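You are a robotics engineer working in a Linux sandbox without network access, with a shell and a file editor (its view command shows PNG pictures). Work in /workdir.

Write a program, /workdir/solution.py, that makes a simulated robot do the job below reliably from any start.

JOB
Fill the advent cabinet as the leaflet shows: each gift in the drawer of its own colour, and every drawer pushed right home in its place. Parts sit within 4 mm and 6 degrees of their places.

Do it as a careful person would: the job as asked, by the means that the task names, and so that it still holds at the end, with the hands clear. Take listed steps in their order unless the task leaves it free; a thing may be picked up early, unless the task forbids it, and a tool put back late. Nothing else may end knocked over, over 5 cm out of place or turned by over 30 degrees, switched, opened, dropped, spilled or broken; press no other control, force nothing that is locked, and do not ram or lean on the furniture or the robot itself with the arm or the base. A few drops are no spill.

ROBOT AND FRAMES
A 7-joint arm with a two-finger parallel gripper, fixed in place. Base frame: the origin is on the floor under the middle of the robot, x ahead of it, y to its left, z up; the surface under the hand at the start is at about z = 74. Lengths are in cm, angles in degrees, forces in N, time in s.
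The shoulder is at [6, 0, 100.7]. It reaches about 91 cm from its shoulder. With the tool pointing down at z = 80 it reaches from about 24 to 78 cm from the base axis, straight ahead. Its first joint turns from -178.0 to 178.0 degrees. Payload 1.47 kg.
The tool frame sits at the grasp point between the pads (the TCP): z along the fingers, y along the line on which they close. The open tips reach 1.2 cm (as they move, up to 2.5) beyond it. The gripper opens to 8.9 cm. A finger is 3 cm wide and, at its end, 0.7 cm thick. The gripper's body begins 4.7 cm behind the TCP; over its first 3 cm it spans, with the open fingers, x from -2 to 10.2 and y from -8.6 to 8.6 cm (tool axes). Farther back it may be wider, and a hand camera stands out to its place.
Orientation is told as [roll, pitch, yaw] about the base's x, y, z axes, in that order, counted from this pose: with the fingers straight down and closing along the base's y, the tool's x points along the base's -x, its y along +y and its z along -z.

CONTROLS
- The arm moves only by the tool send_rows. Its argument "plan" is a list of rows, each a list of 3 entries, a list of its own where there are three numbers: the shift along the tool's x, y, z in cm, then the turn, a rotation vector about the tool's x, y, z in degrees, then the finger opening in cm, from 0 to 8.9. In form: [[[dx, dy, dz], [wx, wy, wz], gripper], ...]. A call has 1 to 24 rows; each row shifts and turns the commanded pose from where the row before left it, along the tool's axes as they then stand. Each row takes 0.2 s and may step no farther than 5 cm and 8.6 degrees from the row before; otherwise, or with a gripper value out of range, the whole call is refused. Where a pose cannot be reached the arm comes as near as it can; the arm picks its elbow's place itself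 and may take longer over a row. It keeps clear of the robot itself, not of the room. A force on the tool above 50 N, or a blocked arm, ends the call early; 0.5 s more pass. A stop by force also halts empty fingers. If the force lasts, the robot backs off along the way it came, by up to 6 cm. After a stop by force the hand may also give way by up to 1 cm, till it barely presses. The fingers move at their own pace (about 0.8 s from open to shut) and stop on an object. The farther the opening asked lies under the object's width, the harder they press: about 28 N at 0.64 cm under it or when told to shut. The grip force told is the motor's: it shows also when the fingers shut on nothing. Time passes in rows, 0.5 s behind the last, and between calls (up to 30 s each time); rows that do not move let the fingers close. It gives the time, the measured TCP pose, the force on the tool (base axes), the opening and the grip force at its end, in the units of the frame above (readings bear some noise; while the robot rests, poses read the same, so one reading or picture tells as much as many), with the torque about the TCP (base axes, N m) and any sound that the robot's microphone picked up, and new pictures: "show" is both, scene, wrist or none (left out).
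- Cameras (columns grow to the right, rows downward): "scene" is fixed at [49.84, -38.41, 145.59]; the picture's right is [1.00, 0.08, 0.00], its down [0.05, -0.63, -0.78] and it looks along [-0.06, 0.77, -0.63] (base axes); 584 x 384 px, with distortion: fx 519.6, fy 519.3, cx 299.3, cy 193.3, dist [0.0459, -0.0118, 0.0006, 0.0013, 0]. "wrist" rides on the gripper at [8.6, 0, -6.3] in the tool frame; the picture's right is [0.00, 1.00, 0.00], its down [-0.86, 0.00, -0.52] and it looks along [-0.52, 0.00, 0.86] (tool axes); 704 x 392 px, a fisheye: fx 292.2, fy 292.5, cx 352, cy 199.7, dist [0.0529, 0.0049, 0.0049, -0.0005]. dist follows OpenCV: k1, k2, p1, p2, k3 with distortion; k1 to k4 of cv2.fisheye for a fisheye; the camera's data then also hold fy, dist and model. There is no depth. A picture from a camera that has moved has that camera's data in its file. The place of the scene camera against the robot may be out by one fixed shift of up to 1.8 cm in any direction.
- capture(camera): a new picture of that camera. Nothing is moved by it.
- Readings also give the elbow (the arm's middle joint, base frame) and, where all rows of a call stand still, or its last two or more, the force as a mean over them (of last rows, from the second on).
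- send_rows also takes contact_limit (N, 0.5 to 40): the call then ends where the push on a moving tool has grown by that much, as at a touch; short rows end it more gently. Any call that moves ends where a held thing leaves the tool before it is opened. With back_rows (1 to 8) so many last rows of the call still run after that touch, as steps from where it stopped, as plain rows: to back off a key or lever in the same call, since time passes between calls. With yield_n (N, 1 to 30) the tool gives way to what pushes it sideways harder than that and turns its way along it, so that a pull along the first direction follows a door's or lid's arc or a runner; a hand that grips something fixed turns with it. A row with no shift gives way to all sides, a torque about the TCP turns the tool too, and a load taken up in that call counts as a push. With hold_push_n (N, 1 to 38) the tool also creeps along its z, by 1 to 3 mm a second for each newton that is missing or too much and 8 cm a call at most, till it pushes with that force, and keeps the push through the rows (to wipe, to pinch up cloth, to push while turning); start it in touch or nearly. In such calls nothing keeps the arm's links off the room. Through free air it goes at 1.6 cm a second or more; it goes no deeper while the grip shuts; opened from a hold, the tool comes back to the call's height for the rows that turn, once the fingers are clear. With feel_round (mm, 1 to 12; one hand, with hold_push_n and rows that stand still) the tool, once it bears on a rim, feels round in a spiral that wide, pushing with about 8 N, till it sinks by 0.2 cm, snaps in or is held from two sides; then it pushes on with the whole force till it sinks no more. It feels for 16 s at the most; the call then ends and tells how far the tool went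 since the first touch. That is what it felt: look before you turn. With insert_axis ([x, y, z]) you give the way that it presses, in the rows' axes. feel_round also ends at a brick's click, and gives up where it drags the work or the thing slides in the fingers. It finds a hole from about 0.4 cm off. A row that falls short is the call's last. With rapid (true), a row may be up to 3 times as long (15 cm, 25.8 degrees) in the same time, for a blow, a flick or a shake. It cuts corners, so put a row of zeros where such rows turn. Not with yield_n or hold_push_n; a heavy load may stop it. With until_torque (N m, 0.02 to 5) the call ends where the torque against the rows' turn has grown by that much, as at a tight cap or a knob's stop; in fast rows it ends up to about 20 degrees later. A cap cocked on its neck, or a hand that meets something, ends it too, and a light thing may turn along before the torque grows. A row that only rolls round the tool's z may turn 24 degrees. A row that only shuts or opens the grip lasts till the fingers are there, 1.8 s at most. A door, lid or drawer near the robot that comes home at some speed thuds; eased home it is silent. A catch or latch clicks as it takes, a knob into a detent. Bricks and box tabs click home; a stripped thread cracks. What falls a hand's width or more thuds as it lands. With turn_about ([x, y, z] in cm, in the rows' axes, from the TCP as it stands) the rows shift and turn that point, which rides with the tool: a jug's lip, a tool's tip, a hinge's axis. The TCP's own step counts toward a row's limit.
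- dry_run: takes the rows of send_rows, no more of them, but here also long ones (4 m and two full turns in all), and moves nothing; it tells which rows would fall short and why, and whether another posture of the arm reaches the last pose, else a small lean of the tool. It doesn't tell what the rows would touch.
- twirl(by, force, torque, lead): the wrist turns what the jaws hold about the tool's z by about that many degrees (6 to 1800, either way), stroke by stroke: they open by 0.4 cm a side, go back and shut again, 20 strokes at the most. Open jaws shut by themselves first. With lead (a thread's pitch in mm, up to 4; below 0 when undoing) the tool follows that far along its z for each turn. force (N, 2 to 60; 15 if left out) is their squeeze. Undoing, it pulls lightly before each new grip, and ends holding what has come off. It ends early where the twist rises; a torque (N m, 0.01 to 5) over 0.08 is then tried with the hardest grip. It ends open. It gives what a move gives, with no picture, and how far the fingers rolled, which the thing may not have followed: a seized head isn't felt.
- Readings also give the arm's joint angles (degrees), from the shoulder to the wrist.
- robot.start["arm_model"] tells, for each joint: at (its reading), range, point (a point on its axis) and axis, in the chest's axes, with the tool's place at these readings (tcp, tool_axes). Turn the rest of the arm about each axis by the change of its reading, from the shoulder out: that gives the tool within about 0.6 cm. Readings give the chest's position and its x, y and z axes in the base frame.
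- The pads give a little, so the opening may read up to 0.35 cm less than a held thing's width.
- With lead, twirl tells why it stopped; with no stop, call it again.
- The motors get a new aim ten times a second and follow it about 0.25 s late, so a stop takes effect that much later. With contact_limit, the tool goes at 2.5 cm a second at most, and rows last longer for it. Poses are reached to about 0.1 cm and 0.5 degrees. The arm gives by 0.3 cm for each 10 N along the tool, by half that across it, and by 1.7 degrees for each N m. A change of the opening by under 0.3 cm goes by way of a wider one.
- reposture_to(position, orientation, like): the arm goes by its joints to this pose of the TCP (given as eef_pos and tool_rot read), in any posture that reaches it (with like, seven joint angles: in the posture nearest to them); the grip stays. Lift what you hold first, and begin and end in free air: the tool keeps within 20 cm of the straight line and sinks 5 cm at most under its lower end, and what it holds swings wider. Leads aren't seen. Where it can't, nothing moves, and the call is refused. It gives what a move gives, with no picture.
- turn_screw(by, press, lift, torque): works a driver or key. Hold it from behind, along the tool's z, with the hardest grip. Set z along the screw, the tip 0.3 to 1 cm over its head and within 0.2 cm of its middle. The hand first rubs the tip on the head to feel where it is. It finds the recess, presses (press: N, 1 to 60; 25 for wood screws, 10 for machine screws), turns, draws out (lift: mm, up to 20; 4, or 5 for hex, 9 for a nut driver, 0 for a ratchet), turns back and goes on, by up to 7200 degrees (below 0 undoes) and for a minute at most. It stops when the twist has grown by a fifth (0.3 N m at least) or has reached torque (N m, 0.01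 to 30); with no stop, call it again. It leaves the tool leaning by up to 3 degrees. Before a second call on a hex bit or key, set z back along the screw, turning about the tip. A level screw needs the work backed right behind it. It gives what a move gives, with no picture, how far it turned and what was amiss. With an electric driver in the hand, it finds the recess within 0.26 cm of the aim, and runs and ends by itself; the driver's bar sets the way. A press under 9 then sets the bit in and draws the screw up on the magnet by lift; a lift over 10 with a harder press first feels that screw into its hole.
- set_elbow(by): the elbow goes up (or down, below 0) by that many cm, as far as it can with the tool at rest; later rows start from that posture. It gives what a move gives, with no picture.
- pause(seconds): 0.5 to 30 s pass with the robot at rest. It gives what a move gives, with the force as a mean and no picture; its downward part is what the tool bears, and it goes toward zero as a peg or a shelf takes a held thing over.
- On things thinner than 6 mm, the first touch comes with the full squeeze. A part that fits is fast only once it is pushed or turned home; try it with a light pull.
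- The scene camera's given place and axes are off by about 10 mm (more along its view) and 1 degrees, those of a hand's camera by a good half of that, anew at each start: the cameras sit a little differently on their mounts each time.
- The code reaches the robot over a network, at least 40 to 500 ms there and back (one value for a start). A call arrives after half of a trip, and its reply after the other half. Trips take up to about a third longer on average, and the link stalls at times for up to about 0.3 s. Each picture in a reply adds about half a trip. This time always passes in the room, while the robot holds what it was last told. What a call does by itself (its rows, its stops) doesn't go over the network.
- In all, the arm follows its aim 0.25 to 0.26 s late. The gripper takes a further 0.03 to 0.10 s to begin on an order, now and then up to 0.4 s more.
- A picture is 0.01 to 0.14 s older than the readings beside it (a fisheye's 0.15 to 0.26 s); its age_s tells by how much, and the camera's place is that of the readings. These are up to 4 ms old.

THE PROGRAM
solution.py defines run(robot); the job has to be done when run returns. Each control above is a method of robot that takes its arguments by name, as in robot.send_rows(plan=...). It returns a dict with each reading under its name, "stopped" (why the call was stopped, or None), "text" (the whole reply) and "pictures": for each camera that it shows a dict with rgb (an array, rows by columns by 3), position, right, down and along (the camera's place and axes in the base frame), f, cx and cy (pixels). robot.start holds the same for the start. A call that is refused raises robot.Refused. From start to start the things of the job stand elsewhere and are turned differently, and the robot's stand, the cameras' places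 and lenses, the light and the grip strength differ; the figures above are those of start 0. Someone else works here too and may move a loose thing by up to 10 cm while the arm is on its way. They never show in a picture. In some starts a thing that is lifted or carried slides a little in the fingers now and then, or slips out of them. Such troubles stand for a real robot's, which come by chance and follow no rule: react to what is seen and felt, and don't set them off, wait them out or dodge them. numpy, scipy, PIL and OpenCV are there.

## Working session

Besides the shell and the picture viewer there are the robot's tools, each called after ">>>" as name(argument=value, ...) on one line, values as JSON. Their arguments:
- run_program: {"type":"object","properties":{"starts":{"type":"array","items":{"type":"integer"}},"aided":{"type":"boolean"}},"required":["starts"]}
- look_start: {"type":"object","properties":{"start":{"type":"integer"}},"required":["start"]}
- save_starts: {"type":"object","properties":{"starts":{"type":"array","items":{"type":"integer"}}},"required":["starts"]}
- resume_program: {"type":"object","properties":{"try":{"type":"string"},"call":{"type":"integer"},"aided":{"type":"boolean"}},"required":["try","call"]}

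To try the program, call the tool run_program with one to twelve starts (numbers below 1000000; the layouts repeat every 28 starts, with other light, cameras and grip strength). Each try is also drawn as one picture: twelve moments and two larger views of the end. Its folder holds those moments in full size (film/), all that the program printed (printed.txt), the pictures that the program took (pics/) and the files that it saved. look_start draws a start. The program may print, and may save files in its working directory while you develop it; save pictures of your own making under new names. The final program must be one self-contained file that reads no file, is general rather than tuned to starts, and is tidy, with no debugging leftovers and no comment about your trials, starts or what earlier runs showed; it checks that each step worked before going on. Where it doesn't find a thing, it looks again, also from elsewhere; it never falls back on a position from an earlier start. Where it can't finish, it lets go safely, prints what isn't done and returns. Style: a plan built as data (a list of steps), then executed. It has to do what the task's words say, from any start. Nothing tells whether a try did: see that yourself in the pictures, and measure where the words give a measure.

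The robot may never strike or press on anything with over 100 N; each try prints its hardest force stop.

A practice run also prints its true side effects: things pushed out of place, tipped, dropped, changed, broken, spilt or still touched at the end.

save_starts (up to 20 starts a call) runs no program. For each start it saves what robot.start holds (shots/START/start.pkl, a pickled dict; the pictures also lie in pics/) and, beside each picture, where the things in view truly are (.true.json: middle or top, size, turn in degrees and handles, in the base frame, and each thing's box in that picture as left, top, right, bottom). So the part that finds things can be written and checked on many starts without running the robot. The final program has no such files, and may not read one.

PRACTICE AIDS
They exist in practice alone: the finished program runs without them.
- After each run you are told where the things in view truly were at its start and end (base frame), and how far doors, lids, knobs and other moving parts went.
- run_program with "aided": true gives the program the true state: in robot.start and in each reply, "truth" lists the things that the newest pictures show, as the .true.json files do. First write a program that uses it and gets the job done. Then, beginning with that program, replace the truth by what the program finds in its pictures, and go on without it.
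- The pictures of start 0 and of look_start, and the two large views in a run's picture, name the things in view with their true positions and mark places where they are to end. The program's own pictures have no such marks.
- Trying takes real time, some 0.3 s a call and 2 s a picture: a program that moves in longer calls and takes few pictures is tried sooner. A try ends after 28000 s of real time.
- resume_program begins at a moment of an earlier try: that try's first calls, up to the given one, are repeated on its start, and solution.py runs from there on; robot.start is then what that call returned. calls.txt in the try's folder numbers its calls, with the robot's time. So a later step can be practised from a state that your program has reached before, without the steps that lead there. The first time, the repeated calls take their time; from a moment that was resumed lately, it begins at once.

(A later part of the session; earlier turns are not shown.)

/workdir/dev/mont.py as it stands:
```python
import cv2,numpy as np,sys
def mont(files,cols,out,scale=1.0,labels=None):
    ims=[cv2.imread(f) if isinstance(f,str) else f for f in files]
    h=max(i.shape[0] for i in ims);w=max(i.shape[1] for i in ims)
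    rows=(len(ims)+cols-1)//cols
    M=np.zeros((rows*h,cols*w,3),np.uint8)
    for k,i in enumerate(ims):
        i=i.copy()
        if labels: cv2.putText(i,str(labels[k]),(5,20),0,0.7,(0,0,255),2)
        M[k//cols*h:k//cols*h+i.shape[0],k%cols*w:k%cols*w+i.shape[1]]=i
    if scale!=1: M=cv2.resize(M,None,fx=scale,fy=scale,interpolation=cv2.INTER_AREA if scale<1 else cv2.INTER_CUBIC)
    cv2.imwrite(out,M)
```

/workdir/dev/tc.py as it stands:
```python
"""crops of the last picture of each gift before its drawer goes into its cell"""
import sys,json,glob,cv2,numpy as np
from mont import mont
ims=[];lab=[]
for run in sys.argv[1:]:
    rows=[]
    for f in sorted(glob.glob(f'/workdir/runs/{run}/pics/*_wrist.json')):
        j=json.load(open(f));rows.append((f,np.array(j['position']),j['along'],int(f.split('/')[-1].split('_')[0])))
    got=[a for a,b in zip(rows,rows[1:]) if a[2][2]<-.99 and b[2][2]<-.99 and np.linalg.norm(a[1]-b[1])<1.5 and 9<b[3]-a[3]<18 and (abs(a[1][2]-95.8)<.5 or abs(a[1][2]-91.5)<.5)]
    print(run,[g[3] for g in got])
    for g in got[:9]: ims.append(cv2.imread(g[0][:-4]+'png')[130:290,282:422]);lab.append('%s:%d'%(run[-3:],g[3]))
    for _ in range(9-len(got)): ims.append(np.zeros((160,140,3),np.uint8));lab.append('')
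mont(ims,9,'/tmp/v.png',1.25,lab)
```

>>> run_program(starts=[169,170,171,172,173,174,175,177,178,179,180,182])

```text
start 169: the program ran to its end; ended at 1297 s after 590 calls; force stops 0; side effects: none; picture: runs/048_start169/film.png
truly, at the start (base frame, cm): advent cabinet middle [65.6, 16.0, 83.2], turned -31.0 degrees; red drawer middle [51.9, 38.2, 76.7], turned -172.0 degrees; red ribbon reel middle [33.5, -8.9, 75.4], turned 68.0 degrees; green drawer middle [33.2, 6.8, 76.4], turned -165.0 degrees; green ink cube middle [63.9, -3.3, 75.8], turned -91.0 degrees; yellow drawer middle [51.3, -10.5, 76.7], turned -156.0 degrees; yellow glitter pot middle [40.7, 19.8, 75.9], turned 38.0 degrees; blue drawer middle [36.0, 45.1, 76.7], turned -48.0 degrees; blue tiny parcel middle [30.9, 26.3, 74.9], turned -92.0 degrees; pink drawer middle [41.6, -11.0, 76.7], turned 87.0 degrees; pink ink cube middle [43.3, 44.2, 75.8], turned 166.0 degrees; teal drawer middle [58.4, 54.4, 75.8], turned -98.0 degrees; teal glitter pot middle [45.1, 51.6, 75.0], turned 80.0 degrees; orange drawer middle [40.0, 34.3, 76.7], turned 93.0 degrees; orange tiny parcel middle [60.2, 1.7, 75.8], turned 73.0 degrees; purple drawer middle [50.3, -0.2, 76.7], turned 97.0 degrees
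truly, at the end (base frame, cm): advent cabinet middle [60.1, 19.8, 83.5], turned -90.0 degrees; red drawer middle [58.3, 27.9, 84.5], turned -90.0 degrees; green drawer middle [58.3, 22.5, 84.5], turned -90.0 degrees; yellow drawer middle [58.3, 17.1, 84.5], turned -90.0 degrees; blue drawer middle [58.3, 11.8, 84.5], turned -90.0 degrees; pink drawer middle [58.3, 27.8, 80.3], turned -90.0 degrees; teal drawer middle [58.3, 22.5, 80.3], turned -90.0 degrees; orange drawer middle [58.3, 17.0, 80.3], turned -90.0 degrees; purple drawer middle [58.3, 11.7, 80.3], turned -90.0 degrees; black project board middle [49.5, 17.0, 74.4], turned -90.0 degrees
find the things
stand the cabinet on the board
put the red gift into its drawer
centre the red gift
slide the red drawer into its cell
push the red drawer home
put the green gift into its drawer
centre the green gift
slide the green drawer into its cell
push the green drawer home
put the yellow gift into its drawer
centre the yellow gift
slide the yellow drawer into its cell
  the yellow drawer has slid in the fingers
slide the yellow drawer into its cell
push the yellow drawer home
put the blue gift into its drawer
centre the blue gift
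slide the blue drawer into its cell
push the blue drawer home
put the pink gift into its drawer
centre the pink gift
slide the pink drawer into its cell
push the pink drawer home
put the teal gift into its drawer
centre the teal gift
slide the teal drawer into its cell
push the teal drawer home
put the orange gift into its drawer
centre the orange gift
slide the orange drawer into its cell
push the orange drawer home
put the purple gift into its drawer
centre the purple gift
slide the purple drawer into its cell
  the purple drawer has slid in the fingers
slide the purple drawer into its cell
  the purple gift has slid in its drawer
centre the purple gift
slide the purple drawer into its cell
push the purple drawer home
check the cabinet
The cabinet is filled.

start 170: the program ran to its end; ended at 1080 s after 527 calls; force stops 0; side effects: none; picture: runs/048_start170/film.png
truly, at the start (base frame, cm): advent cabinet middle [40.6, 50.5, 83.5], turned -45.0 degrees; red drawer middle [24.5, 59.1, 76.7], turned -45.0 degrees; red ribbon reel middle [21.1, 41.4, 75.8], turned 29.0 degrees; green drawer middle [38.7, 25.9, 76.7], turned 127.0 degrees; yellow drawer middle [61.1, 25.7, 76.5], turned 91.0 degrees; yellow glitter pot middle [30.3, 44.5, 75.9], turned 72.0 degrees; blue drawer middle [7.5, 55.9, 76.7], turned 80.0 degrees; blue tiny parcel middle [35.1, 32.5, 75.8], turned -160.0 degrees; pink drawer middle [44.1, 17.9, 76.7], turned 179.0 degrees; pink ink cube middle [15.0, 39.1, 75.3], turned 46.0 degrees; teal drawer middle [18.3, 65.3, 76.7], turned -45.0 degrees; teal glitter pot middle [15.5, 71.1, 75.0], turned 5.0 degrees; orange drawer middle [18.2, 49.1, 76.7], turned 56.0 degrees; orange tiny parcel middle [39.7,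 34.6, 75.8], turned 50.0 degrees; purple drawer middle [54.1, 35.7, 76.7], turned 134.0 degrees; purple ribbon reel middle [35.4, 41.9, 75.8], turned 34.0 degrees
truly, at the end (base frame, cm): advent cabinet middle [39.1, 49.2, 83.5], turned -45.0 degrees; red drawer middle [32.2, 53.7, 84.5], turned -45.0 degrees; green drawer middle [36.0, 49.8, 84.5], turned -45.0 degrees; yellow drawer middle [39.7, 46.0, 84.5], turned -45.0 degrees; blue drawer middle [43.6, 42.2, 84.5], turned -45.0 degrees; pink drawer middle [32.2, 53.7, 80.3], turned -45.0 degrees; teal drawer middle [36.0, 49.8, 80.3], turned -45.0 degrees; orange drawer middle [39.8, 46.0, 80.3], turned -45.0 degrees; purple drawer middle [43.5, 42.2, 80.3], turned -45.0 degrees; black project board middle [33.6, 43.5, 74.4], turned -45.0 degrees
find the things
stand the cabinet on the board
put the red gift into its drawer
centre the red gift
slide the red drawer into its cell
push the red drawer home
put the green gift into its drawer
centre the green gift
slide the green drawer into its cell
push the green drawer home
put the yellow gift into its drawer
centre the yellow gift
slide the yellow drawer into its cell
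push the yellow drawer home
put the blue gift into its drawer
centre the blue gift
slide the blue drawer into its cell
push the blue drawer home
put the pink gift into its drawer
centre the pink gift
slide the pink drawer into its cell
push the pink drawer home
put the teal gift into its drawer
centre the teal gift
slide the teal drawer into its cell
push the teal drawer home
put the orange gift into its drawer
centre the orange gift
slide the orange drawer into its cell
push the orange drawer home
put the purple gift into its drawer
centre the purple gift
slide the purple drawer into its cell
push the purple drawer home
check the cabinet
The cabinet is filled.

start 171: the program ran to its end; ended at 1104 s after 568 calls; force stops 0; side effects: none; picture: runs/048_start171/film.png
truly, at the start (base frame, cm): advent cabinet middle [33.1, 60.5, 83.2], turned -125.0 degrees; red drawer middle [17.4, 59.1, 76.7], turned -45.0 degrees; red ribbon reel middle [33.0, 41.5, 75.8], turned 76.0 degrees; green drawer middle [29.2, 24.4, 76.7], turned 138.0 degrees; green ink cube middle [23.1, 63.4, 75.8], turned -37.0 degrees; yellow drawer middle [48.9, 28.0, 76.7], turned -90.0 degrees; yellow glitter pot middle [19.3, 27.9, 75.4], turned -127.0 degrees; blue drawer middle [-6.1, 72.4, 75.8], turned -110.0 degrees; blue tiny parcel middle [14.7, 47.1, 75.8], turned -92.0 degrees; pink drawer middle [39.1, 19.0, 76.7], turned -45.0 degrees; pink ink cube middle [26.2, 33.1, 75.8], turned 71.0 degrees; teal drawer middle [7.1, 68.4, 76.7], turned -15.0 degrees; teal glitter pot middle [3.1, 41.0, 75.2], turned -43.0 degrees; orange drawer middle [6.1, 52.9, 76.7], turned 70.0 degrees; orange tiny parcel middle [25.4, 46.6, 75.8], turned 126.0 degrees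; purple drawer middle [42.1, 34.4, 76.7], turned -45.0 degrees
truly, at the end (base frame, cm): advent cabinet middle [33.6, 50.8, 83.5], turned -45.0 degrees; red drawer middle [26.7, 55.2, 84.5], turned -45.0 degrees; green drawer middle [30.5, 51.5, 84.5], turned -45.0 degrees; yellow drawer middle [34.3, 47.7, 84.5], turned -45.0 degrees; blue drawer middle [38.0, 43.9, 84.5], turned -45.0 degrees; pink drawer middle [26.7, 55.3, 80.3], turned -45.0 degrees; teal drawer middle [30.5, 51.5, 80.3], turned -45.0 degrees; orange drawer middle [34.3, 47.6, 80.3], turned -45.0 degrees; purple drawer middle [38.0, 43.9, 80.3], turned -45.0 degrees; black project board middle [26.5, 43.5, 74.4], turned -45.0 degrees
find the things
stand the cabinet on the board
put the red gift into its drawer
centre the red gift
slide the red drawer into its cell
push the red drawer home
put the green gift into its drawer
centre the green gift
slide the green drawer into its cell
push the green drawer home
put the yellow gift into its drawer
centre the yellow gift
slide the yellow drawer into its cell
push the yellow drawer home
put the blue gift into its drawer
centre the blue gift
slide the blue drawer into its cell
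push the blue drawer home
put the pink gift into its drawer
centre the pink gift
slide the pink drawer into its cell
push the pink drawer home
put the teal gift into its drawer
centre the teal gift
slide the teal drawer into its cell
push the teal drawer home
put the orange gift into its drawer
centre the orange gift
slide the orange drawer into its cell
push the orange drawer home
put the purple gift into its drawer
  the purple gift slipped out of the fingers
put the purple gift into its drawer
centre the purple gift
slide the purple drawer into its cell
push the purple drawer home
check the cabinet
The cabinet is filled.

start 172: the program ran to its end; ended at 986 s after 510 calls; force stops 0; side effects: none; picture: runs/048_start172/film.png
truly, at the start (base frame, cm): advent cabinet middle [33.7, 54.2, 83.5], turned 0.0 degrees; red drawer middle [16.2, 48.9, 76.7], turned 0.0 degrees; red ribbon reel middle [39.8, 63.6, 74.9], turned 165.0 degrees; green drawer middle [51.1, 35.8, 76.7], turned 0.0 degrees; green ink cube middle [21.6, 28.1, 75.3], turned 178.0 degrees; yellow drawer middle [63.7, 45.6, 76.7], turned -47.0 degrees; yellow glitter pot middle [5.6, 68.2, 75.0], turned -96.0 degrees; blue drawer middle [5.7, 39.2, 76.7], turned 63.0 degrees; blue tiny parcel middle [50.1, 42.2, 75.8], turned -102.0 degrees; pink drawer middle [64.8, 29.3, 76.7], turned -94.0 degrees; pink ink cube middle [56.2, 50.9, 75.8], turned 9.0 degrees; teal drawer middle [7.5, 49.0, 76.7], turned 0.0 degrees; teal glitter pot middle [33.7, 45.3, 75.9], turned 9.0 degrees; orange drawer middle [18.7, 37.6, 76.7], turned 18.0 degrees; orange tiny parcel middle [23.7, 44.7, 75.8], turned -167.0 degrees; purple drawer middle [51.2, 48.8, 76.7], turned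 0.0 degrees
truly, at the end (base frame, cm): advent cabinet middle [33.7, 54.2, 83.5], turned 0.0 degrees; red drawer middle [25.7, 52.5, 84.5], turned 0.0 degrees; green drawer middle [31.1, 52.5, 84.5], turned 0.0 degrees; yellow drawer middle [36.5, 52.4, 84.5], turned 0.0 degrees; blue drawer middle [41.8, 52.4, 84.5], turned 0.0 degrees; pink drawer middle [25.7, 52.5, 80.3], turned 0.0 degrees; teal drawer middle [31.1, 52.5, 80.3], turned 0.0 degrees; orange drawer middle [36.4, 52.4, 80.3], turned 0.0 degrees; purple drawer middle [41.8, 52.4, 80.3], turned 0.0 degrees; black project board middle [33.7, 44.2, 74.4], turned 0.0 degrees
find the things
stand the cabinet on the board
put the red gift into its drawer
centre the red gift
slide the red drawer into its cell
push the red drawer home
put the green gift into its drawer
centre the green gift
slide the green drawer into its cell
push the green drawer home
put the yellow gift into its drawer
centre the yellow gift
slide the yellow drawer into its cell
push the yellow drawer home
put the blue gift into its drawer
centre the blue gift
slide the blue drawer into its cell
push the blue drawer home
put the pink gift into its drawer
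centre the pink gift
slide the pink drawer into its cell
push the pink drawer home
put the teal gift into its drawer
  the teal gift can't be gripped as it lies
put the teal gift into its drawer
centre the teal gift
slide the teal drawer into its cell
push the teal drawer home
put the orange gift into its drawer
centre the orange gift
slide the orange drawer into its cell
push the orange drawer home
put the purple gift into its drawer
centre the purple gift
slide the purple drawer into its cell
push the purple drawer home
check the cabinet
The cabinet is filled.

start 173: the program ran to its end; ended at 1034 s after 489 calls; force stops 0; side effects: none; picture: runs/048_start173/film.png
truly, at the start (base frame, cm): advent cabinet middle [43.7, 57.9, 83.3], turned 39.0 degrees; red drawer middle [30.9, 60.9, 76.7], turned 121.0 degrees; red ribbon reel middle [23.2, 63.8, 75.8], turned -54.0 degrees; green drawer middle [47.5, 26.6, 76.7], turned 76.0 degrees; green ink cube middle [40.2, 42.6, 75.8], turned 141.0 degrees; yellow drawer middle [63.2, 30.0, 76.7], turned 4.0 degrees; yellow glitter pot middle [47.2, 41.4, 75.9], turned -60.0 degrees; blue drawer middle [8.3, 57.8, 76.4], turned 97.0 degrees; blue tiny parcel middle [57.5, 44.1, 75.8], turned -108.0 degrees; pink drawer middle [50.2, 15.0, 76.7], turned -47.0 degrees; pink ink cube middle [35.9, 34.9, 75.8], turned -123.0 degrees; teal drawer middle [24.4, 79.4, 75.8], turned 69.0 degrees; teal glitter pot middle [29.8, 30.2, 75.0], turned -73.0 degrees; orange drawer middle [19.8, 47.5, 76.7], turned 16.0 degrees; orange tiny parcel middle [72.9, 16.1, 74.9], turned -124.0 degrees; purple drawer middle [53.3, 34.3, 76.7], turned -50.0 degrees
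truly, at the end (base frame, cm): advent cabinet middle [39.9, 55.5, 83.5], turned -45.0 degrees; red drawer middle [32.9, 59.9, 84.5], turned -45.0 degrees; green drawer middle [36.8, 56.1, 84.5], turned -45.0 degrees; yellow drawer middle [40.5, 52.3, 84.5], turned -45.0 degrees; blue drawer middle [44.3, 48.6, 84.5], turned -45.0 degrees; pink drawer middle [33.0, 59.9, 80.3], turned -45.0 degrees; teal drawer middle [36.8, 56.1, 80.3], turned -45.0 degrees; orange drawer middle [40.6, 52.3, 80.3], turned -45.0 degrees; purple drawer middle [44.4, 48.5, 80.3], turned -45.0 degrees; black project board middle [40.7, 43.5, 74.4], turned -45.0 degrees
find the things
stand the cabinet on the board
put the red gift into its drawer
centre the red gift
slide the red drawer into its cell
push the red drawer home
put the green gift into its drawer
centre the green gift
slide the green drawer into its cell
push the green drawer home
put the yellow gift into its drawer
  the fingers met something on their way to the yellow gift
put the yellow gift into its drawer
centre the yellow gift
slide the yellow drawer into its cell
push the yellow drawer home
put the blue gift into its drawer
centre the blue gift
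slide the blue drawer into its cell
push the blue drawer home
put the pink gift into its drawer
centre the pink gift
slide the pink drawer into its cell
push the pink drawer home
put the teal gift into its drawer
centre the teal gift
slide the teal drawer into its cell
push the teal drawer home
put the orange gift into its drawer
centre the orange gift
slide the orange drawer into its cell
push the orange drawer home
put the purple gift into its drawer
centre the purple gift
slide the purple drawer into its cell
push the purple drawer home
check the cabinet
The cabinet is filled.

start 174: the program ran to its end; ended at 1130 s after 581 calls; force stops 0; side effects: none; picture: runs/048_start174/film.png
truly, at the start (base frame, cm): advent cabinet middle [41.3, 48.7, 83.3], turned -117.0 degrees; red drawer middle [22.3, 50.3, 76.7], turned 14.0 degrees; red ribbon reel middle [35.0, 10.8, 74.9], turned -37.0 degrees; green drawer middle [40.8, 20.8, 76.7], turned 145.0 degrees; green ink cube middle [58.5, 29.1, 75.8], turned -141.0 degrees; yellow drawer middle [53.5, 15.5, 76.7], turned -44.0 degrees; yellow glitter pot middle [2.9, 62.0, 75.0], turned -5.0 degrees; blue drawer middle [9.1, 49.0, 76.7], turned -45.0 degrees; blue tiny parcel middle [37.5, 29.6, 75.8], turned 121.0 degrees; pink drawer middle [41.5, 7.0, 76.7], turned 102.0 degrees; pink ink cube middle [47.7, 33.5, 75.8], turned 1.0 degrees; teal drawer middle [14.7, 60.0, 76.7], turned -91.0 degrees; teal glitter pot middle [6.7, 40.5, 75.4], turned 139.0 degrees; orange drawer middle [15.6, 41.3, 76.7], turned -174.0 degrees; orange tiny parcel middle [24.6, 22.8, 75.5], turned -172.0 degrees; purple drawer middle [49.2, 27.3, 76.7], turned -45.0 degrees
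truly, at the end (base frame, cm): advent cabinet middle [39.2, 42.0, 83.5], turned -44.0 degrees; red drawer middle [32.2, 46.3, 84.5], turned -44.0 degrees; green drawer middle [36.0, 42.6, 84.5], turned -44.0 degrees; yellow drawer middle [39.9, 38.8, 84.5], turned -44.0 degrees; blue drawer middle [43.6, 35.2, 84.5], turned -44.0 degrees; pink drawer middle [32.2, 46.4, 80.3], turned -44.0 degrees; teal drawer middle [36.1, 42.6, 80.3], turned -44.0 degrees; orange drawer middle [39.8, 38.9, 80.3], turned -44.0 degrees; purple drawer middle [43.7, 35.1, 80.3], turned -44.0 degrees; black project board middle [33.6, 36.4, 74.4], turned -45.0 degrees
find the things
stand the cabinet on the board
put the red gift into its drawer
centre the red gift
slide the red drawer into its cell
push the red drawer home
put the green gift into its drawer
centre the green gift
slide the green drawer into its cell
push the green drawer home
put the yellow gift into its drawer
centre the yellow gift
slide the yellow drawer into its cell
push the yellow drawer home
put the blue gift into its drawer
centre the blue gift
slide the blue drawer into its cell
push the blue drawer home
put the pink gift into its drawer
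centre the pink gift
slide the pink drawer into its cell
push the pink drawer home
put the teal gift into its drawer
centre the teal gift
slide the teal drawer into its cell
push the teal drawer home
put the orange gift into its drawer
centre the orange gift
slide the orange drawer into its cell
push the orange drawer home
put the purple gift into its drawer
centre the purple gift
slide the purple drawer into its cell
push the purple drawer home
check the cabinet
The cabinet is filled.

start 175: the program ran to its end; ended at 1163 s after 564 calls; force stops 0; side effects: none; picture: runs/048_start175/film.png
truly, at the start (base frame, cm): advent cabinet middle [39.1, 47.8, 83.3], turned 49.0 degrees; red drawer middle [14.7, 53.9, 76.7], turned 103.0 degrees; red ribbon reel middle [46.5, 21.7, 75.8], turned -164.0 degrees; green drawer middle [31.6, 22.9, 76.7], turned -1.0 degrees; green ink cube middle [21.7, 44.9, 75.8], turned -103.0 degrees; yellow drawer middle [55.7, 29.2, 76.7], turned -154.0 degrees; yellow glitter pot middle [29.2, 64.3, 75.0], turned 125.0 degrees; blue drawer middle [-4.3, 60.0, 75.8], turned 36.0 degrees; blue tiny parcel middle [19.1, 25.3, 74.9], turned 74.0 degrees; pink drawer middle [42.0, 13.1, 76.7], turned -51.0 degrees; pink ink cube middle [18.4, 41.2, 75.8], turned -41.0 degrees; teal drawer middle [11.5, 75.7, 75.8], turned 87.0 degrees; teal glitter pot middle [34.3, 60.0, 75.0], turned -135.0 degrees; orange drawer middle [7.4, 44.5, 76.7], turned 127.0 degrees; orange tiny parcel middle [34.2, 31.7, 75.8], turned -63.0 degrees; purple drawer middle [46.4, 36.2, 76.7], turned -87.0 degrees
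truly, at the end (base frame, cm): advent cabinet middle [35.7, 45.6, 83.5], turned -45.0 degrees; red drawer middle [28.8, 50.0, 84.5], turned -45.0 degrees; green drawer middle [32.6, 46.2, 84.5], turned -45.0 degrees; yellow drawer middle [36.3, 42.5, 84.5], turned -45.0 degrees; blue drawer middle [40.2, 38.7, 84.5], turned -45.0 degrees; pink drawer middle [28.7, 50.0, 80.3], turned -45.0 degrees; teal drawer middle [32.5, 46.2, 80.3], turned -45.0 degrees; orange drawer middle [36.4, 42.4, 80.3], turned -45.0 degrees; purple drawer middle [40.1, 38.7, 80.3], turned -45.0 degrees; black project board middle [30.1, 40.0, 74.4], turned -45.0 degrees
find the things
stand the cabinet on the board
put the red gift into its drawer
centre the red gift
slide the red drawer into its cell
push the red drawer home
put the green gift into its drawer
centre the green gift
slide the green drawer into its cell
push the green drawer home
put the yellow gift into its drawer
centre the yellow gift
slide the yellow drawer into its cell
push the yellow drawer home
put the blue gift into its drawer
centre the blue gift
slide the blue drawer into its cell
push the blue drawer home
put the pink gift into its drawer
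centre the pink gift
slide the pink drawer into its cell
  the pink gift has slid in its drawer
centre the pink gift
slide the pink drawer into its cell
push the pink drawer home
put the teal gift into its drawer
centre the teal gift
slide the teal drawer into its cell
push the teal drawer home
put the orange gift into its drawer
centre the orange gift
slide the orange drawer into its cell
push the orange drawer home
put the purple gift into its drawer
centre the purple gift
slide the purple drawer into its cell
push the purple drawer home
check the cabinet
The cabinet is filled.

start 177: the program ran to its end; ended at 934 s after 479 calls; force stops 0; side effects: none; picture: runs/048_start177/film.png
truly, at the start (base frame, cm): advent cabinet middle [54.8, 29.3, 83.5], turned -45.0 degrees; red drawer middle [38.6, 37.9, 76.7], turned -45.0 degrees; red ribbon reel middle [47.9, 25.2, 75.8], turned -72.0 degrees; green drawer middle [54.2, 4.0, 76.7], turned -45.0 degrees; green ink cube middle [53.2, 19.2, 75.8], turned -55.0 degrees; yellow drawer middle [69.5, 7.0, 76.7], turned -45.0 degrees; yellow glitter pot middle [41.8, 24.4, 75.9], turned 71.0 degrees; blue drawer middle [25.5, 46.7, 76.3], turned -40.0 degrees; blue tiny parcel middle [45.5, 18.1, 75.8], turned 134.0 degrees; pink drawer middle [58.9, -7.8, 76.7], turned -42.0 degrees; pink ink cube middle [72.7, -4.3, 74.9], turned -153.0 degrees; teal drawer middle [32.5, 44.1, 76.7], turned -45.0 degrees; teal glitter pot middle [35.2, 61.6, 75.0], turned -63.0 degrees; orange drawer middle [24.5, 33.4, 76.7], turned -122.0 degrees; orange tiny parcel middle [24.1, 23.5, 75.5], turned 108.0 degrees; purple drawer middle [63.4, 13.2, 76.7], turned -45.0 degrees
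truly, at the end (base frame, cm): advent cabinet middle [54.8, 29.3, 83.5], turned -45.0 degrees; red drawer middle [47.9, 33.7, 84.5], turned -45.0 degrees; green drawer middle [51.7, 29.9, 84.5], turned -45.0 degrees; yellow drawer middle [55.4, 26.2, 84.5], turned -45.0 degrees; blue drawer middle [59.2, 22.4, 84.5], turned -45.0 degrees; pink drawer middle [47.8, 33.8, 80.3], turned -45.0 degrees; teal drawer middle [51.7, 29.9, 80.3], turned -45.0 degrees; orange drawer middle [55.5, 26.1, 80.3], turned -45.0 degrees; purple drawer middle [59.2, 22.4, 80.3], turned -45.0 degrees; black project board middle [47.7, 22.3, 74.4], turned -45.0 degrees
find the things
stand the cabinet on the board
put the red gift into its drawer
centre the red gift
slide the red drawer into its cell
push the red drawer home
put the green gift into its drawer
centre the green gift
slide the green drawer into its cell
push the green drawer home
put the yellow gift into its drawer
centre the yellow gift
slide the yellow drawer into its cell
push the yellow drawer home
put the blue gift into its drawer
centre the blue gift
slide the blue drawer into its cell
push the blue drawer home
put the pink gift into its drawer
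centre the pink gift
slide the pink drawer into its cell
push the pink drawer home
put the teal gift into its drawer
centre the teal gift
slide the teal drawer into its cell
push the teal drawer home
put the orange gift into its drawer
centre the orange gift
slide the orange drawer into its cell
push the orange drawer home
put the purple gift into its drawer
centre the purple gift
slide the purple drawer into its cell
push the purple drawer home
check the cabinet
The cabinet is filled.

start 178: the program ran to its end; ended at 1025 s after 494 calls; force stops 0; side effects: none; picture: runs/048_start178/film.png
truly, at the start (base frame, cm): advent cabinet middle [54.8, 36.4, 83.5], turned -45.0 degrees; red drawer middle [38.6, 45.0, 76.7], turned -45.0 degrees; red ribbon reel middle [12.4, 46.0, 74.9], turned 48.0 degrees; green drawer middle [48.4, 6.1, 76.6], turned 101.0 degrees; green ink cube middle [55.0, -2.9, 75.2], turned 126.0 degrees; yellow drawer middle [72.0, 17.0, 76.7], turned 128.0 degrees; yellow glitter pot middle [26.8, 27.5, 75.4], turned -140.0 degrees; blue drawer middle [21.0, 49.0, 76.3], turned -137.0 degrees; blue tiny parcel middle [37.9, 29.3, 75.8], turned 111.0 degrees; pink drawer middle [60.3, 4.9, 76.7], turned -45.0 degrees; pink ink cube middle [56.6, 10.7, 75.8], turned 150.0 degrees; teal drawer middle [24.1, 61.4, 75.8], turned -74.0 degrees; teal glitter pot middle [48.1, 53.0, 75.0], turned -114.0 degrees; orange drawer middle [29.5, 39.4, 76.7], turned 114.0 degrees; orange tiny parcel middle [41.6, 32.9, 75.8], turned 136.0 degrees; purple drawer middle [59.0, 17.2, 76.7], turned -113.0 degrees
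truly, at the end (base frame, cm): advent cabinet middle [54.8, 36.4, 83.5], turned -45.0 degrees; red drawer middle [47.9, 40.8, 84.5], turned -45.0 degrees; green drawer middle [51.6, 37.1, 84.5], turned -45.0 degrees; yellow drawer middle [55.5, 33.2, 84.5], turned -45.0 degrees; blue drawer middle [59.2, 29.5, 84.5], turned -45.0 degrees; pink drawer middle [47.8, 40.9, 80.3], turned -45.0 degrees; teal drawer middle [51.7, 37.0, 80.3], turned -45.0 degrees; orange drawer middle [55.4, 33.3, 80.3], turned -45.0 degrees; purple drawer middle [59.2, 29.5, 80.3], turned -45.0 degrees; black project board middle [47.7, 29.3, 74.4], turned -45.0 degrees
find the things
stand the cabinet on the board
put the red gift into its drawer
centre the red gift
slide the red drawer into its cell
push the red drawer home
put the green gift into its drawer
centre the green gift
slide the green drawer into its cell
push the green drawer home
put the yellow gift into its drawer
centre the yellow gift
slide the yellow drawer into its cell
push the yellow drawer home
put the blue gift into its drawer
centre the blue gift
slide the blue drawer into its cell
push the blue drawer home
put the pink gift into its drawer
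centre the pink gift
slide the pink drawer into its cell
push the pink drawer home
put the teal gift into its drawer
centre the teal gift
slide the teal drawer into its cell
push the teal drawer home
put the orange gift into its drawer
centre the orange gift
slide the orange drawer into its cell
push the orange drawer home
put the purple gift into its drawer
centre the purple gift
slide the purple drawer into its cell
push the purple drawer home
check the cabinet
The cabinet is filled.

start 179: the program ran to its end; ended at 1063 s after 537 calls; force stops 0; side effects: none; picture: runs/048_start179/film.png
truly, at the start (base frame, cm): advent cabinet middle [41.4, 61.7, 83.3], turned -89.0 degrees; red drawer middle [24.5, 66.2, 76.7], turned -45.0 degrees; red ribbon reel middle [29.0, 32.8, 75.5], turned -151.0 degrees; green drawer middle [37.0, 41.2, 76.7], turned -119.0 degrees; green ink cube middle [43.5, 21.7, 75.8], turned 60.0 degrees; yellow drawer middle [58.1, 39.3, 76.7], turned 156.0 degrees; yellow glitter pot middle [11.7, 67.5, 75.9], turned -63.0 degrees; blue drawer middle [2.6, 68.4, 76.2], turned -87.0 degrees; blue tiny parcel middle [8.6, 63.4, 75.8], turned -117.0 degrees; pink drawer middle [46.5, 28.6, 76.7], turned -51.0 degrees; pink ink cube middle [28.7, 72.3, 75.8], turned -138.0 degrees; teal drawer middle [22.7, 77.3, 76.7], turned -149.0 degrees; teal glitter pot middle [11.0, 47.7, 75.0], turned 49.0 degrees; orange drawer middle [15.5, 58.0, 76.7], turned -36.0 degrees; orange tiny parcel middle [18.5, 46.4, 75.8], turned 4.0 degrees; purple drawer middle [49.2, 45.2, 76.7], turned -83.0 degrees
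truly, at the end (base frame, cm): advent cabinet middle [41.0, 58.0, 83.5], turned -45.0 degrees; red drawer middle [34.1, 62.4, 84.5], turned -45.0 degrees; green drawer middle [37.9, 58.7, 84.5], turned -45.0 degrees; yellow drawer middle [41.7, 54.9, 84.5], turned -45.0 degrees; blue drawer middle [45.5, 51.1, 84.5], turned -45.0 degrees; pink drawer middle [34.1, 62.4, 80.3], turned -45.0 degrees; teal drawer middle [38.0, 58.6, 80.3], turned -45.0 degrees; orange drawer middle [41.7, 54.9, 80.3], turned -45.0 degrees; purple drawer middle [45.5, 51.1, 80.3], turned -45.0 degrees; black project board middle [33.6, 50.6, 74.4], turned -45.0 degrees
find the things
stand the cabinet on the board
put the red gift into its drawer
centre the red gift
slide the red drawer into its cell
push the red drawer home
put the green gift into its drawer
centre the green gift
slide the green drawer into its cell
push the green drawer home
put the yellow gift into its drawer
centre the yellow gift
slide the yellow drawer into its cell
push the yellow drawer home
put the blue gift into its drawer
centre the blue gift
centre the blue gift
slide the blue drawer into its cell
push the blue drawer home
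put the pink gift into its drawer
centre the pink gift
slide the pink drawer into its cell
push the pink drawer home
put the teal gift into its drawer
centre the teal gift
slide the teal drawer into its cell
push the teal drawer home
put the orange gift into its drawer
centre the orange gift
slide the orange drawer into its cell
push the orange drawer home
put the purple gift into its drawer
centre the purple gift
slide the purple drawer into its cell
push the purple drawer home
check the cabinet
The cabinet is filled.

start 180: the program ran to its end; ended at 1256 s after 595 calls; force stops 0; side effects: none; picture: runs/048_start180/film.png
truly, at the start (base frame, cm): advent cabinet middle [61.8, 22.2, 83.5], turned -45.0 degrees; red drawer middle [44.1, 30.3, 76.7], turned 173.0 degrees; red ribbon reel middle [40.0, 15.6, 75.8], turned -68.0 degrees; green drawer middle [57.5, -7.7, 76.7], turned -9.0 degrees; green ink cube middle [81.8, -3.8, 75.3], turned 67.0 degrees; yellow drawer middle [72.0, 3.0, 76.7], turned 149.0 degrees; yellow glitter pot middle [44.4, 54.8, 75.0], turned -59.0 degrees; blue drawer middle [29.6, 21.6, 76.7], turned -73.0 degrees; blue tiny parcel middle [49.6, 8.0, 75.8], turned -1.0 degrees; pink drawer middle [66.5, -12.7, 76.7], turned 50.0 degrees; pink ink cube middle [56.4, 2.6, 75.8], turned -42.0 degrees; teal drawer middle [39.5, 37.0, 76.7], turned -45.0 degrees; teal glitter pot middle [39.9, 49.9, 75.0], turned 44.0 degrees; orange drawer middle [49.4, 18.9, 76.7], turned 93.0 degrees; orange tiny parcel middle [33.0, 12.9, 75.2], turned -144.0 degrees; purple drawer middle [63.0, 7.3, 76.7], turned -123.0 degrees
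truly, at the end (base frame, cm): advent cabinet middle [60.5, 20.7, 83.5], turned -45.0 degrees; red drawer middle [53.6, 25.1, 84.5], turned -45.0 degrees; green drawer middle [57.3, 21.4, 84.5], turned -45.0 degrees; yellow drawer middle [61.2, 17.5, 84.5], turned -45.0 degrees; blue drawer middle [64.9, 13.8, 84.5], turned -45.0 degrees; pink drawer middle [53.6, 25.1, 80.3], turned -45.0 degrees; teal drawer middle [57.4, 21.3, 80.3], turned -45.0 degrees; orange drawer middle [61.2, 17.6, 80.3], turned -45.0 degrees; purple drawer middle [64.9, 13.8, 80.3], turned -45.0 degrees; black project board middle [54.8, 15.2, 74.4], turned -45.0 degrees
find the things
stand the cabinet on the board
put the red gift into its drawer
centre the red gift
slide the red drawer into its cell
push the red drawer home
put the green gift into its drawer
centre the green gift
slide the green drawer into its cell
push the green drawer home
put the yellow gift into its drawer
centre the yellow gift
slide the yellow drawer into its cell
push the yellow drawer home
put the blue gift into its drawer
centre the blue gift
slide the blue drawer into its cell
push the blue drawer home
put the pink gift into its drawer
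centre the pink gift
slide the pink drawer into its cell
push the pink drawer home
put the teal gift into its drawer
centre the teal gift
slide the teal drawer into its cell
push the teal drawer home
put the orange gift into its drawer
centre the orange gift
slide the orange drawer into its cell
push the orange drawer home
put the purple gift into its drawer
centre the purple gift
slide the purple drawer into its cell
push the purple drawer home
check the cabinet
The cabinet is filled.

start 182: the program ran to its end; ended at 1145 s after 578 calls; force stops 0; side effects: none; picture: runs/048_start182/film.png
truly, at the start (base frame, cm): advent cabinet middle [37.1, 54.1, 83.5], turned -45.0 degrees; red drawer middle [21.1, 55.5, 76.7], turned -126.0 degrees; red ribbon reel middle [5.7, 48.0, 74.9], turned -148.0 degrees; green drawer middle [39.4, 30.4, 76.7], turned -41.0 degrees; green ink cube middle [50.3, 46.0, 75.8], turned -168.0 degrees; yellow drawer middle [52.1, 29.2, 76.7], turned 48.0 degrees; yellow glitter pot middle [30.7, 22.8, 75.0], turned -34.0 degrees; blue drawer middle [3.1, 57.5, 76.7], turned 107.0 degrees; blue tiny parcel middle [42.1, 38.9, 75.8], turned 25.0 degrees; pink drawer middle [40.8, 14.3, 76.6], turned 120.0 degrees; pink ink cube middle [23.8, 35.4, 75.8], turned 31.0 degrees; teal drawer middle [7.0, 69.6, 76.4], turned -63.0 degrees; teal glitter pot middle [29.8, 47.3, 75.9], turned -20.0 degrees; orange drawer middle [10.5, 43.3, 76.4], turned 135.0 degrees; orange tiny parcel middle [23.5, 47.7, 75.8], turned 32.0 degrees; purple drawer middle [47.7, 36.6, 76.7], turned 135.0 degrees
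truly, at the end (base frame, cm): advent cabinet middle [37.1, 54.1, 83.5], turned -45.0 degrees; red drawer middle [30.2, 58.5, 84.5], turned -45.0 degrees; green drawer middle [34.0, 54.7, 84.5], turned -45.0 degrees; yellow drawer middle [37.8, 51.0, 84.5], turned -45.0 degrees; blue drawer middle [41.5, 47.2, 84.5], turned -45.0 degrees; pink drawer middle [30.2, 58.5, 80.3], turned -45.0 degrees; teal drawer middle [34.0, 54.7, 80.3], turned -45.0 degrees; orange drawer middle [37.8, 50.9, 80.3], turned -45.0 degrees; purple drawer middle [41.6, 47.2, 80.3], turned -45.0 degrees; black project board middle [30.1, 47.0, 74.4], turned -45.0 degrees
find the things
stand the cabinet on the board
put the red gift into its drawer
centre the red gift
slide the red drawer into its cell
push the red drawer home
put the green gift into its drawer
centre the green gift
slide the green drawer into its cell
push the green drawer home
put the yellow gift into its drawer
centre the yellow gift
slide the yellow drawer into its cell
  the yellow gift has slid in its drawer
centre the yellow gift
slide the yellow drawer into its cell
push the yellow drawer home
put the blue gift into its drawer
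centre the blue gift
slide the blue drawer into its cell
push the blue drawer home
put the pink gift into its drawer
centre the pink gift
slide the pink drawer into its cell
push the pink drawer home
put the teal gift into its drawer
  the fingers didn't close squarely on the teal gift
put the teal gift into its drawer
centre the teal gift
slide the teal drawer into its cell
push the teal drawer home
put the orange gift into its drawer
centre the orange gift
slide the orange drawer into its cell
push the orange drawer home
put the purple gift into its drawer
centre the purple gift
slide the purple drawer into its cell
push the purple drawer home
check the cabinet
The cabinet is filled.
```

```bash
cd /workdir && cp solution.py bak/solution_048.py && rm -rf bak/src14 && cp -r src bak/src14 && cd dev && sed -i 's/abs(a\[1\]\[2\]-95.8)<.5 or abs(a\[1\]\[2\]-91.5)<.5/abs(a[1][2]-95.8)<.9 or abs(a[1][2]-91.5)<.9/' tc.py && python tc.py 048_start169 048_start170 048_start171 048_start172 048_start173 048_start174 && cp /tmp/v.png /tmp/v1.png && python tc.py 048_start175 048_start177 048_start178 048_start179 048_start180 048_start182 && cp /tmp/v.png /tmp/v2.png; grep -H "^  " ../runs/048_*/printed.txt | sed 's/.*start//; s/.printed.txt//'
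```

```text
048_start169 [127, 190, 275, 331, 396, 471, 522, 630]
048_start170 [92, 167, 234, 287, 353, 415, 486, 560]
048_start171 [94, 178, 246, 323, 382, 468, 537, 607]
048_start172 [89, 156, 226, 279, 357, 446, 506, 546]
048_start173 [119, 165, 220, 283, 342, 397, 441, 525]
048_start174 [115, 173, 250, 318, 383, 455, 540, 615]
048_start175 [103, 123, 181, 250, 298, 329, 381, 450, 524, 598]
048_start177 [100, 165, 212, 274, 335, 394, 459, 510]
048_start178 [72, 160, 255, 313, 353, 409, 474, 531]
048_start179 [108, 169, 229, 321, 396, 464, 506, 574]
048_start180 [131, 234, 299, 358, 446, 499, 568, 629]
048_start182 [90, 172, 250, 320, 396, 480, 555, 615]
169:  the yellow drawer has slid in the fingers
169:  the purple drawer has slid in the fingers
169:  the purple gift has slid in its drawer
171:  the purple gift slipped out of the fingers
172:  the teal gift can't be gripped as it lies
173:  the fingers met something on their way to the yellow gift
175:  the pink gift has slid in its drawer
182:  the yellow gift has slid in its drawer
182:  the fingers didn't close squarely on the teal gift
```

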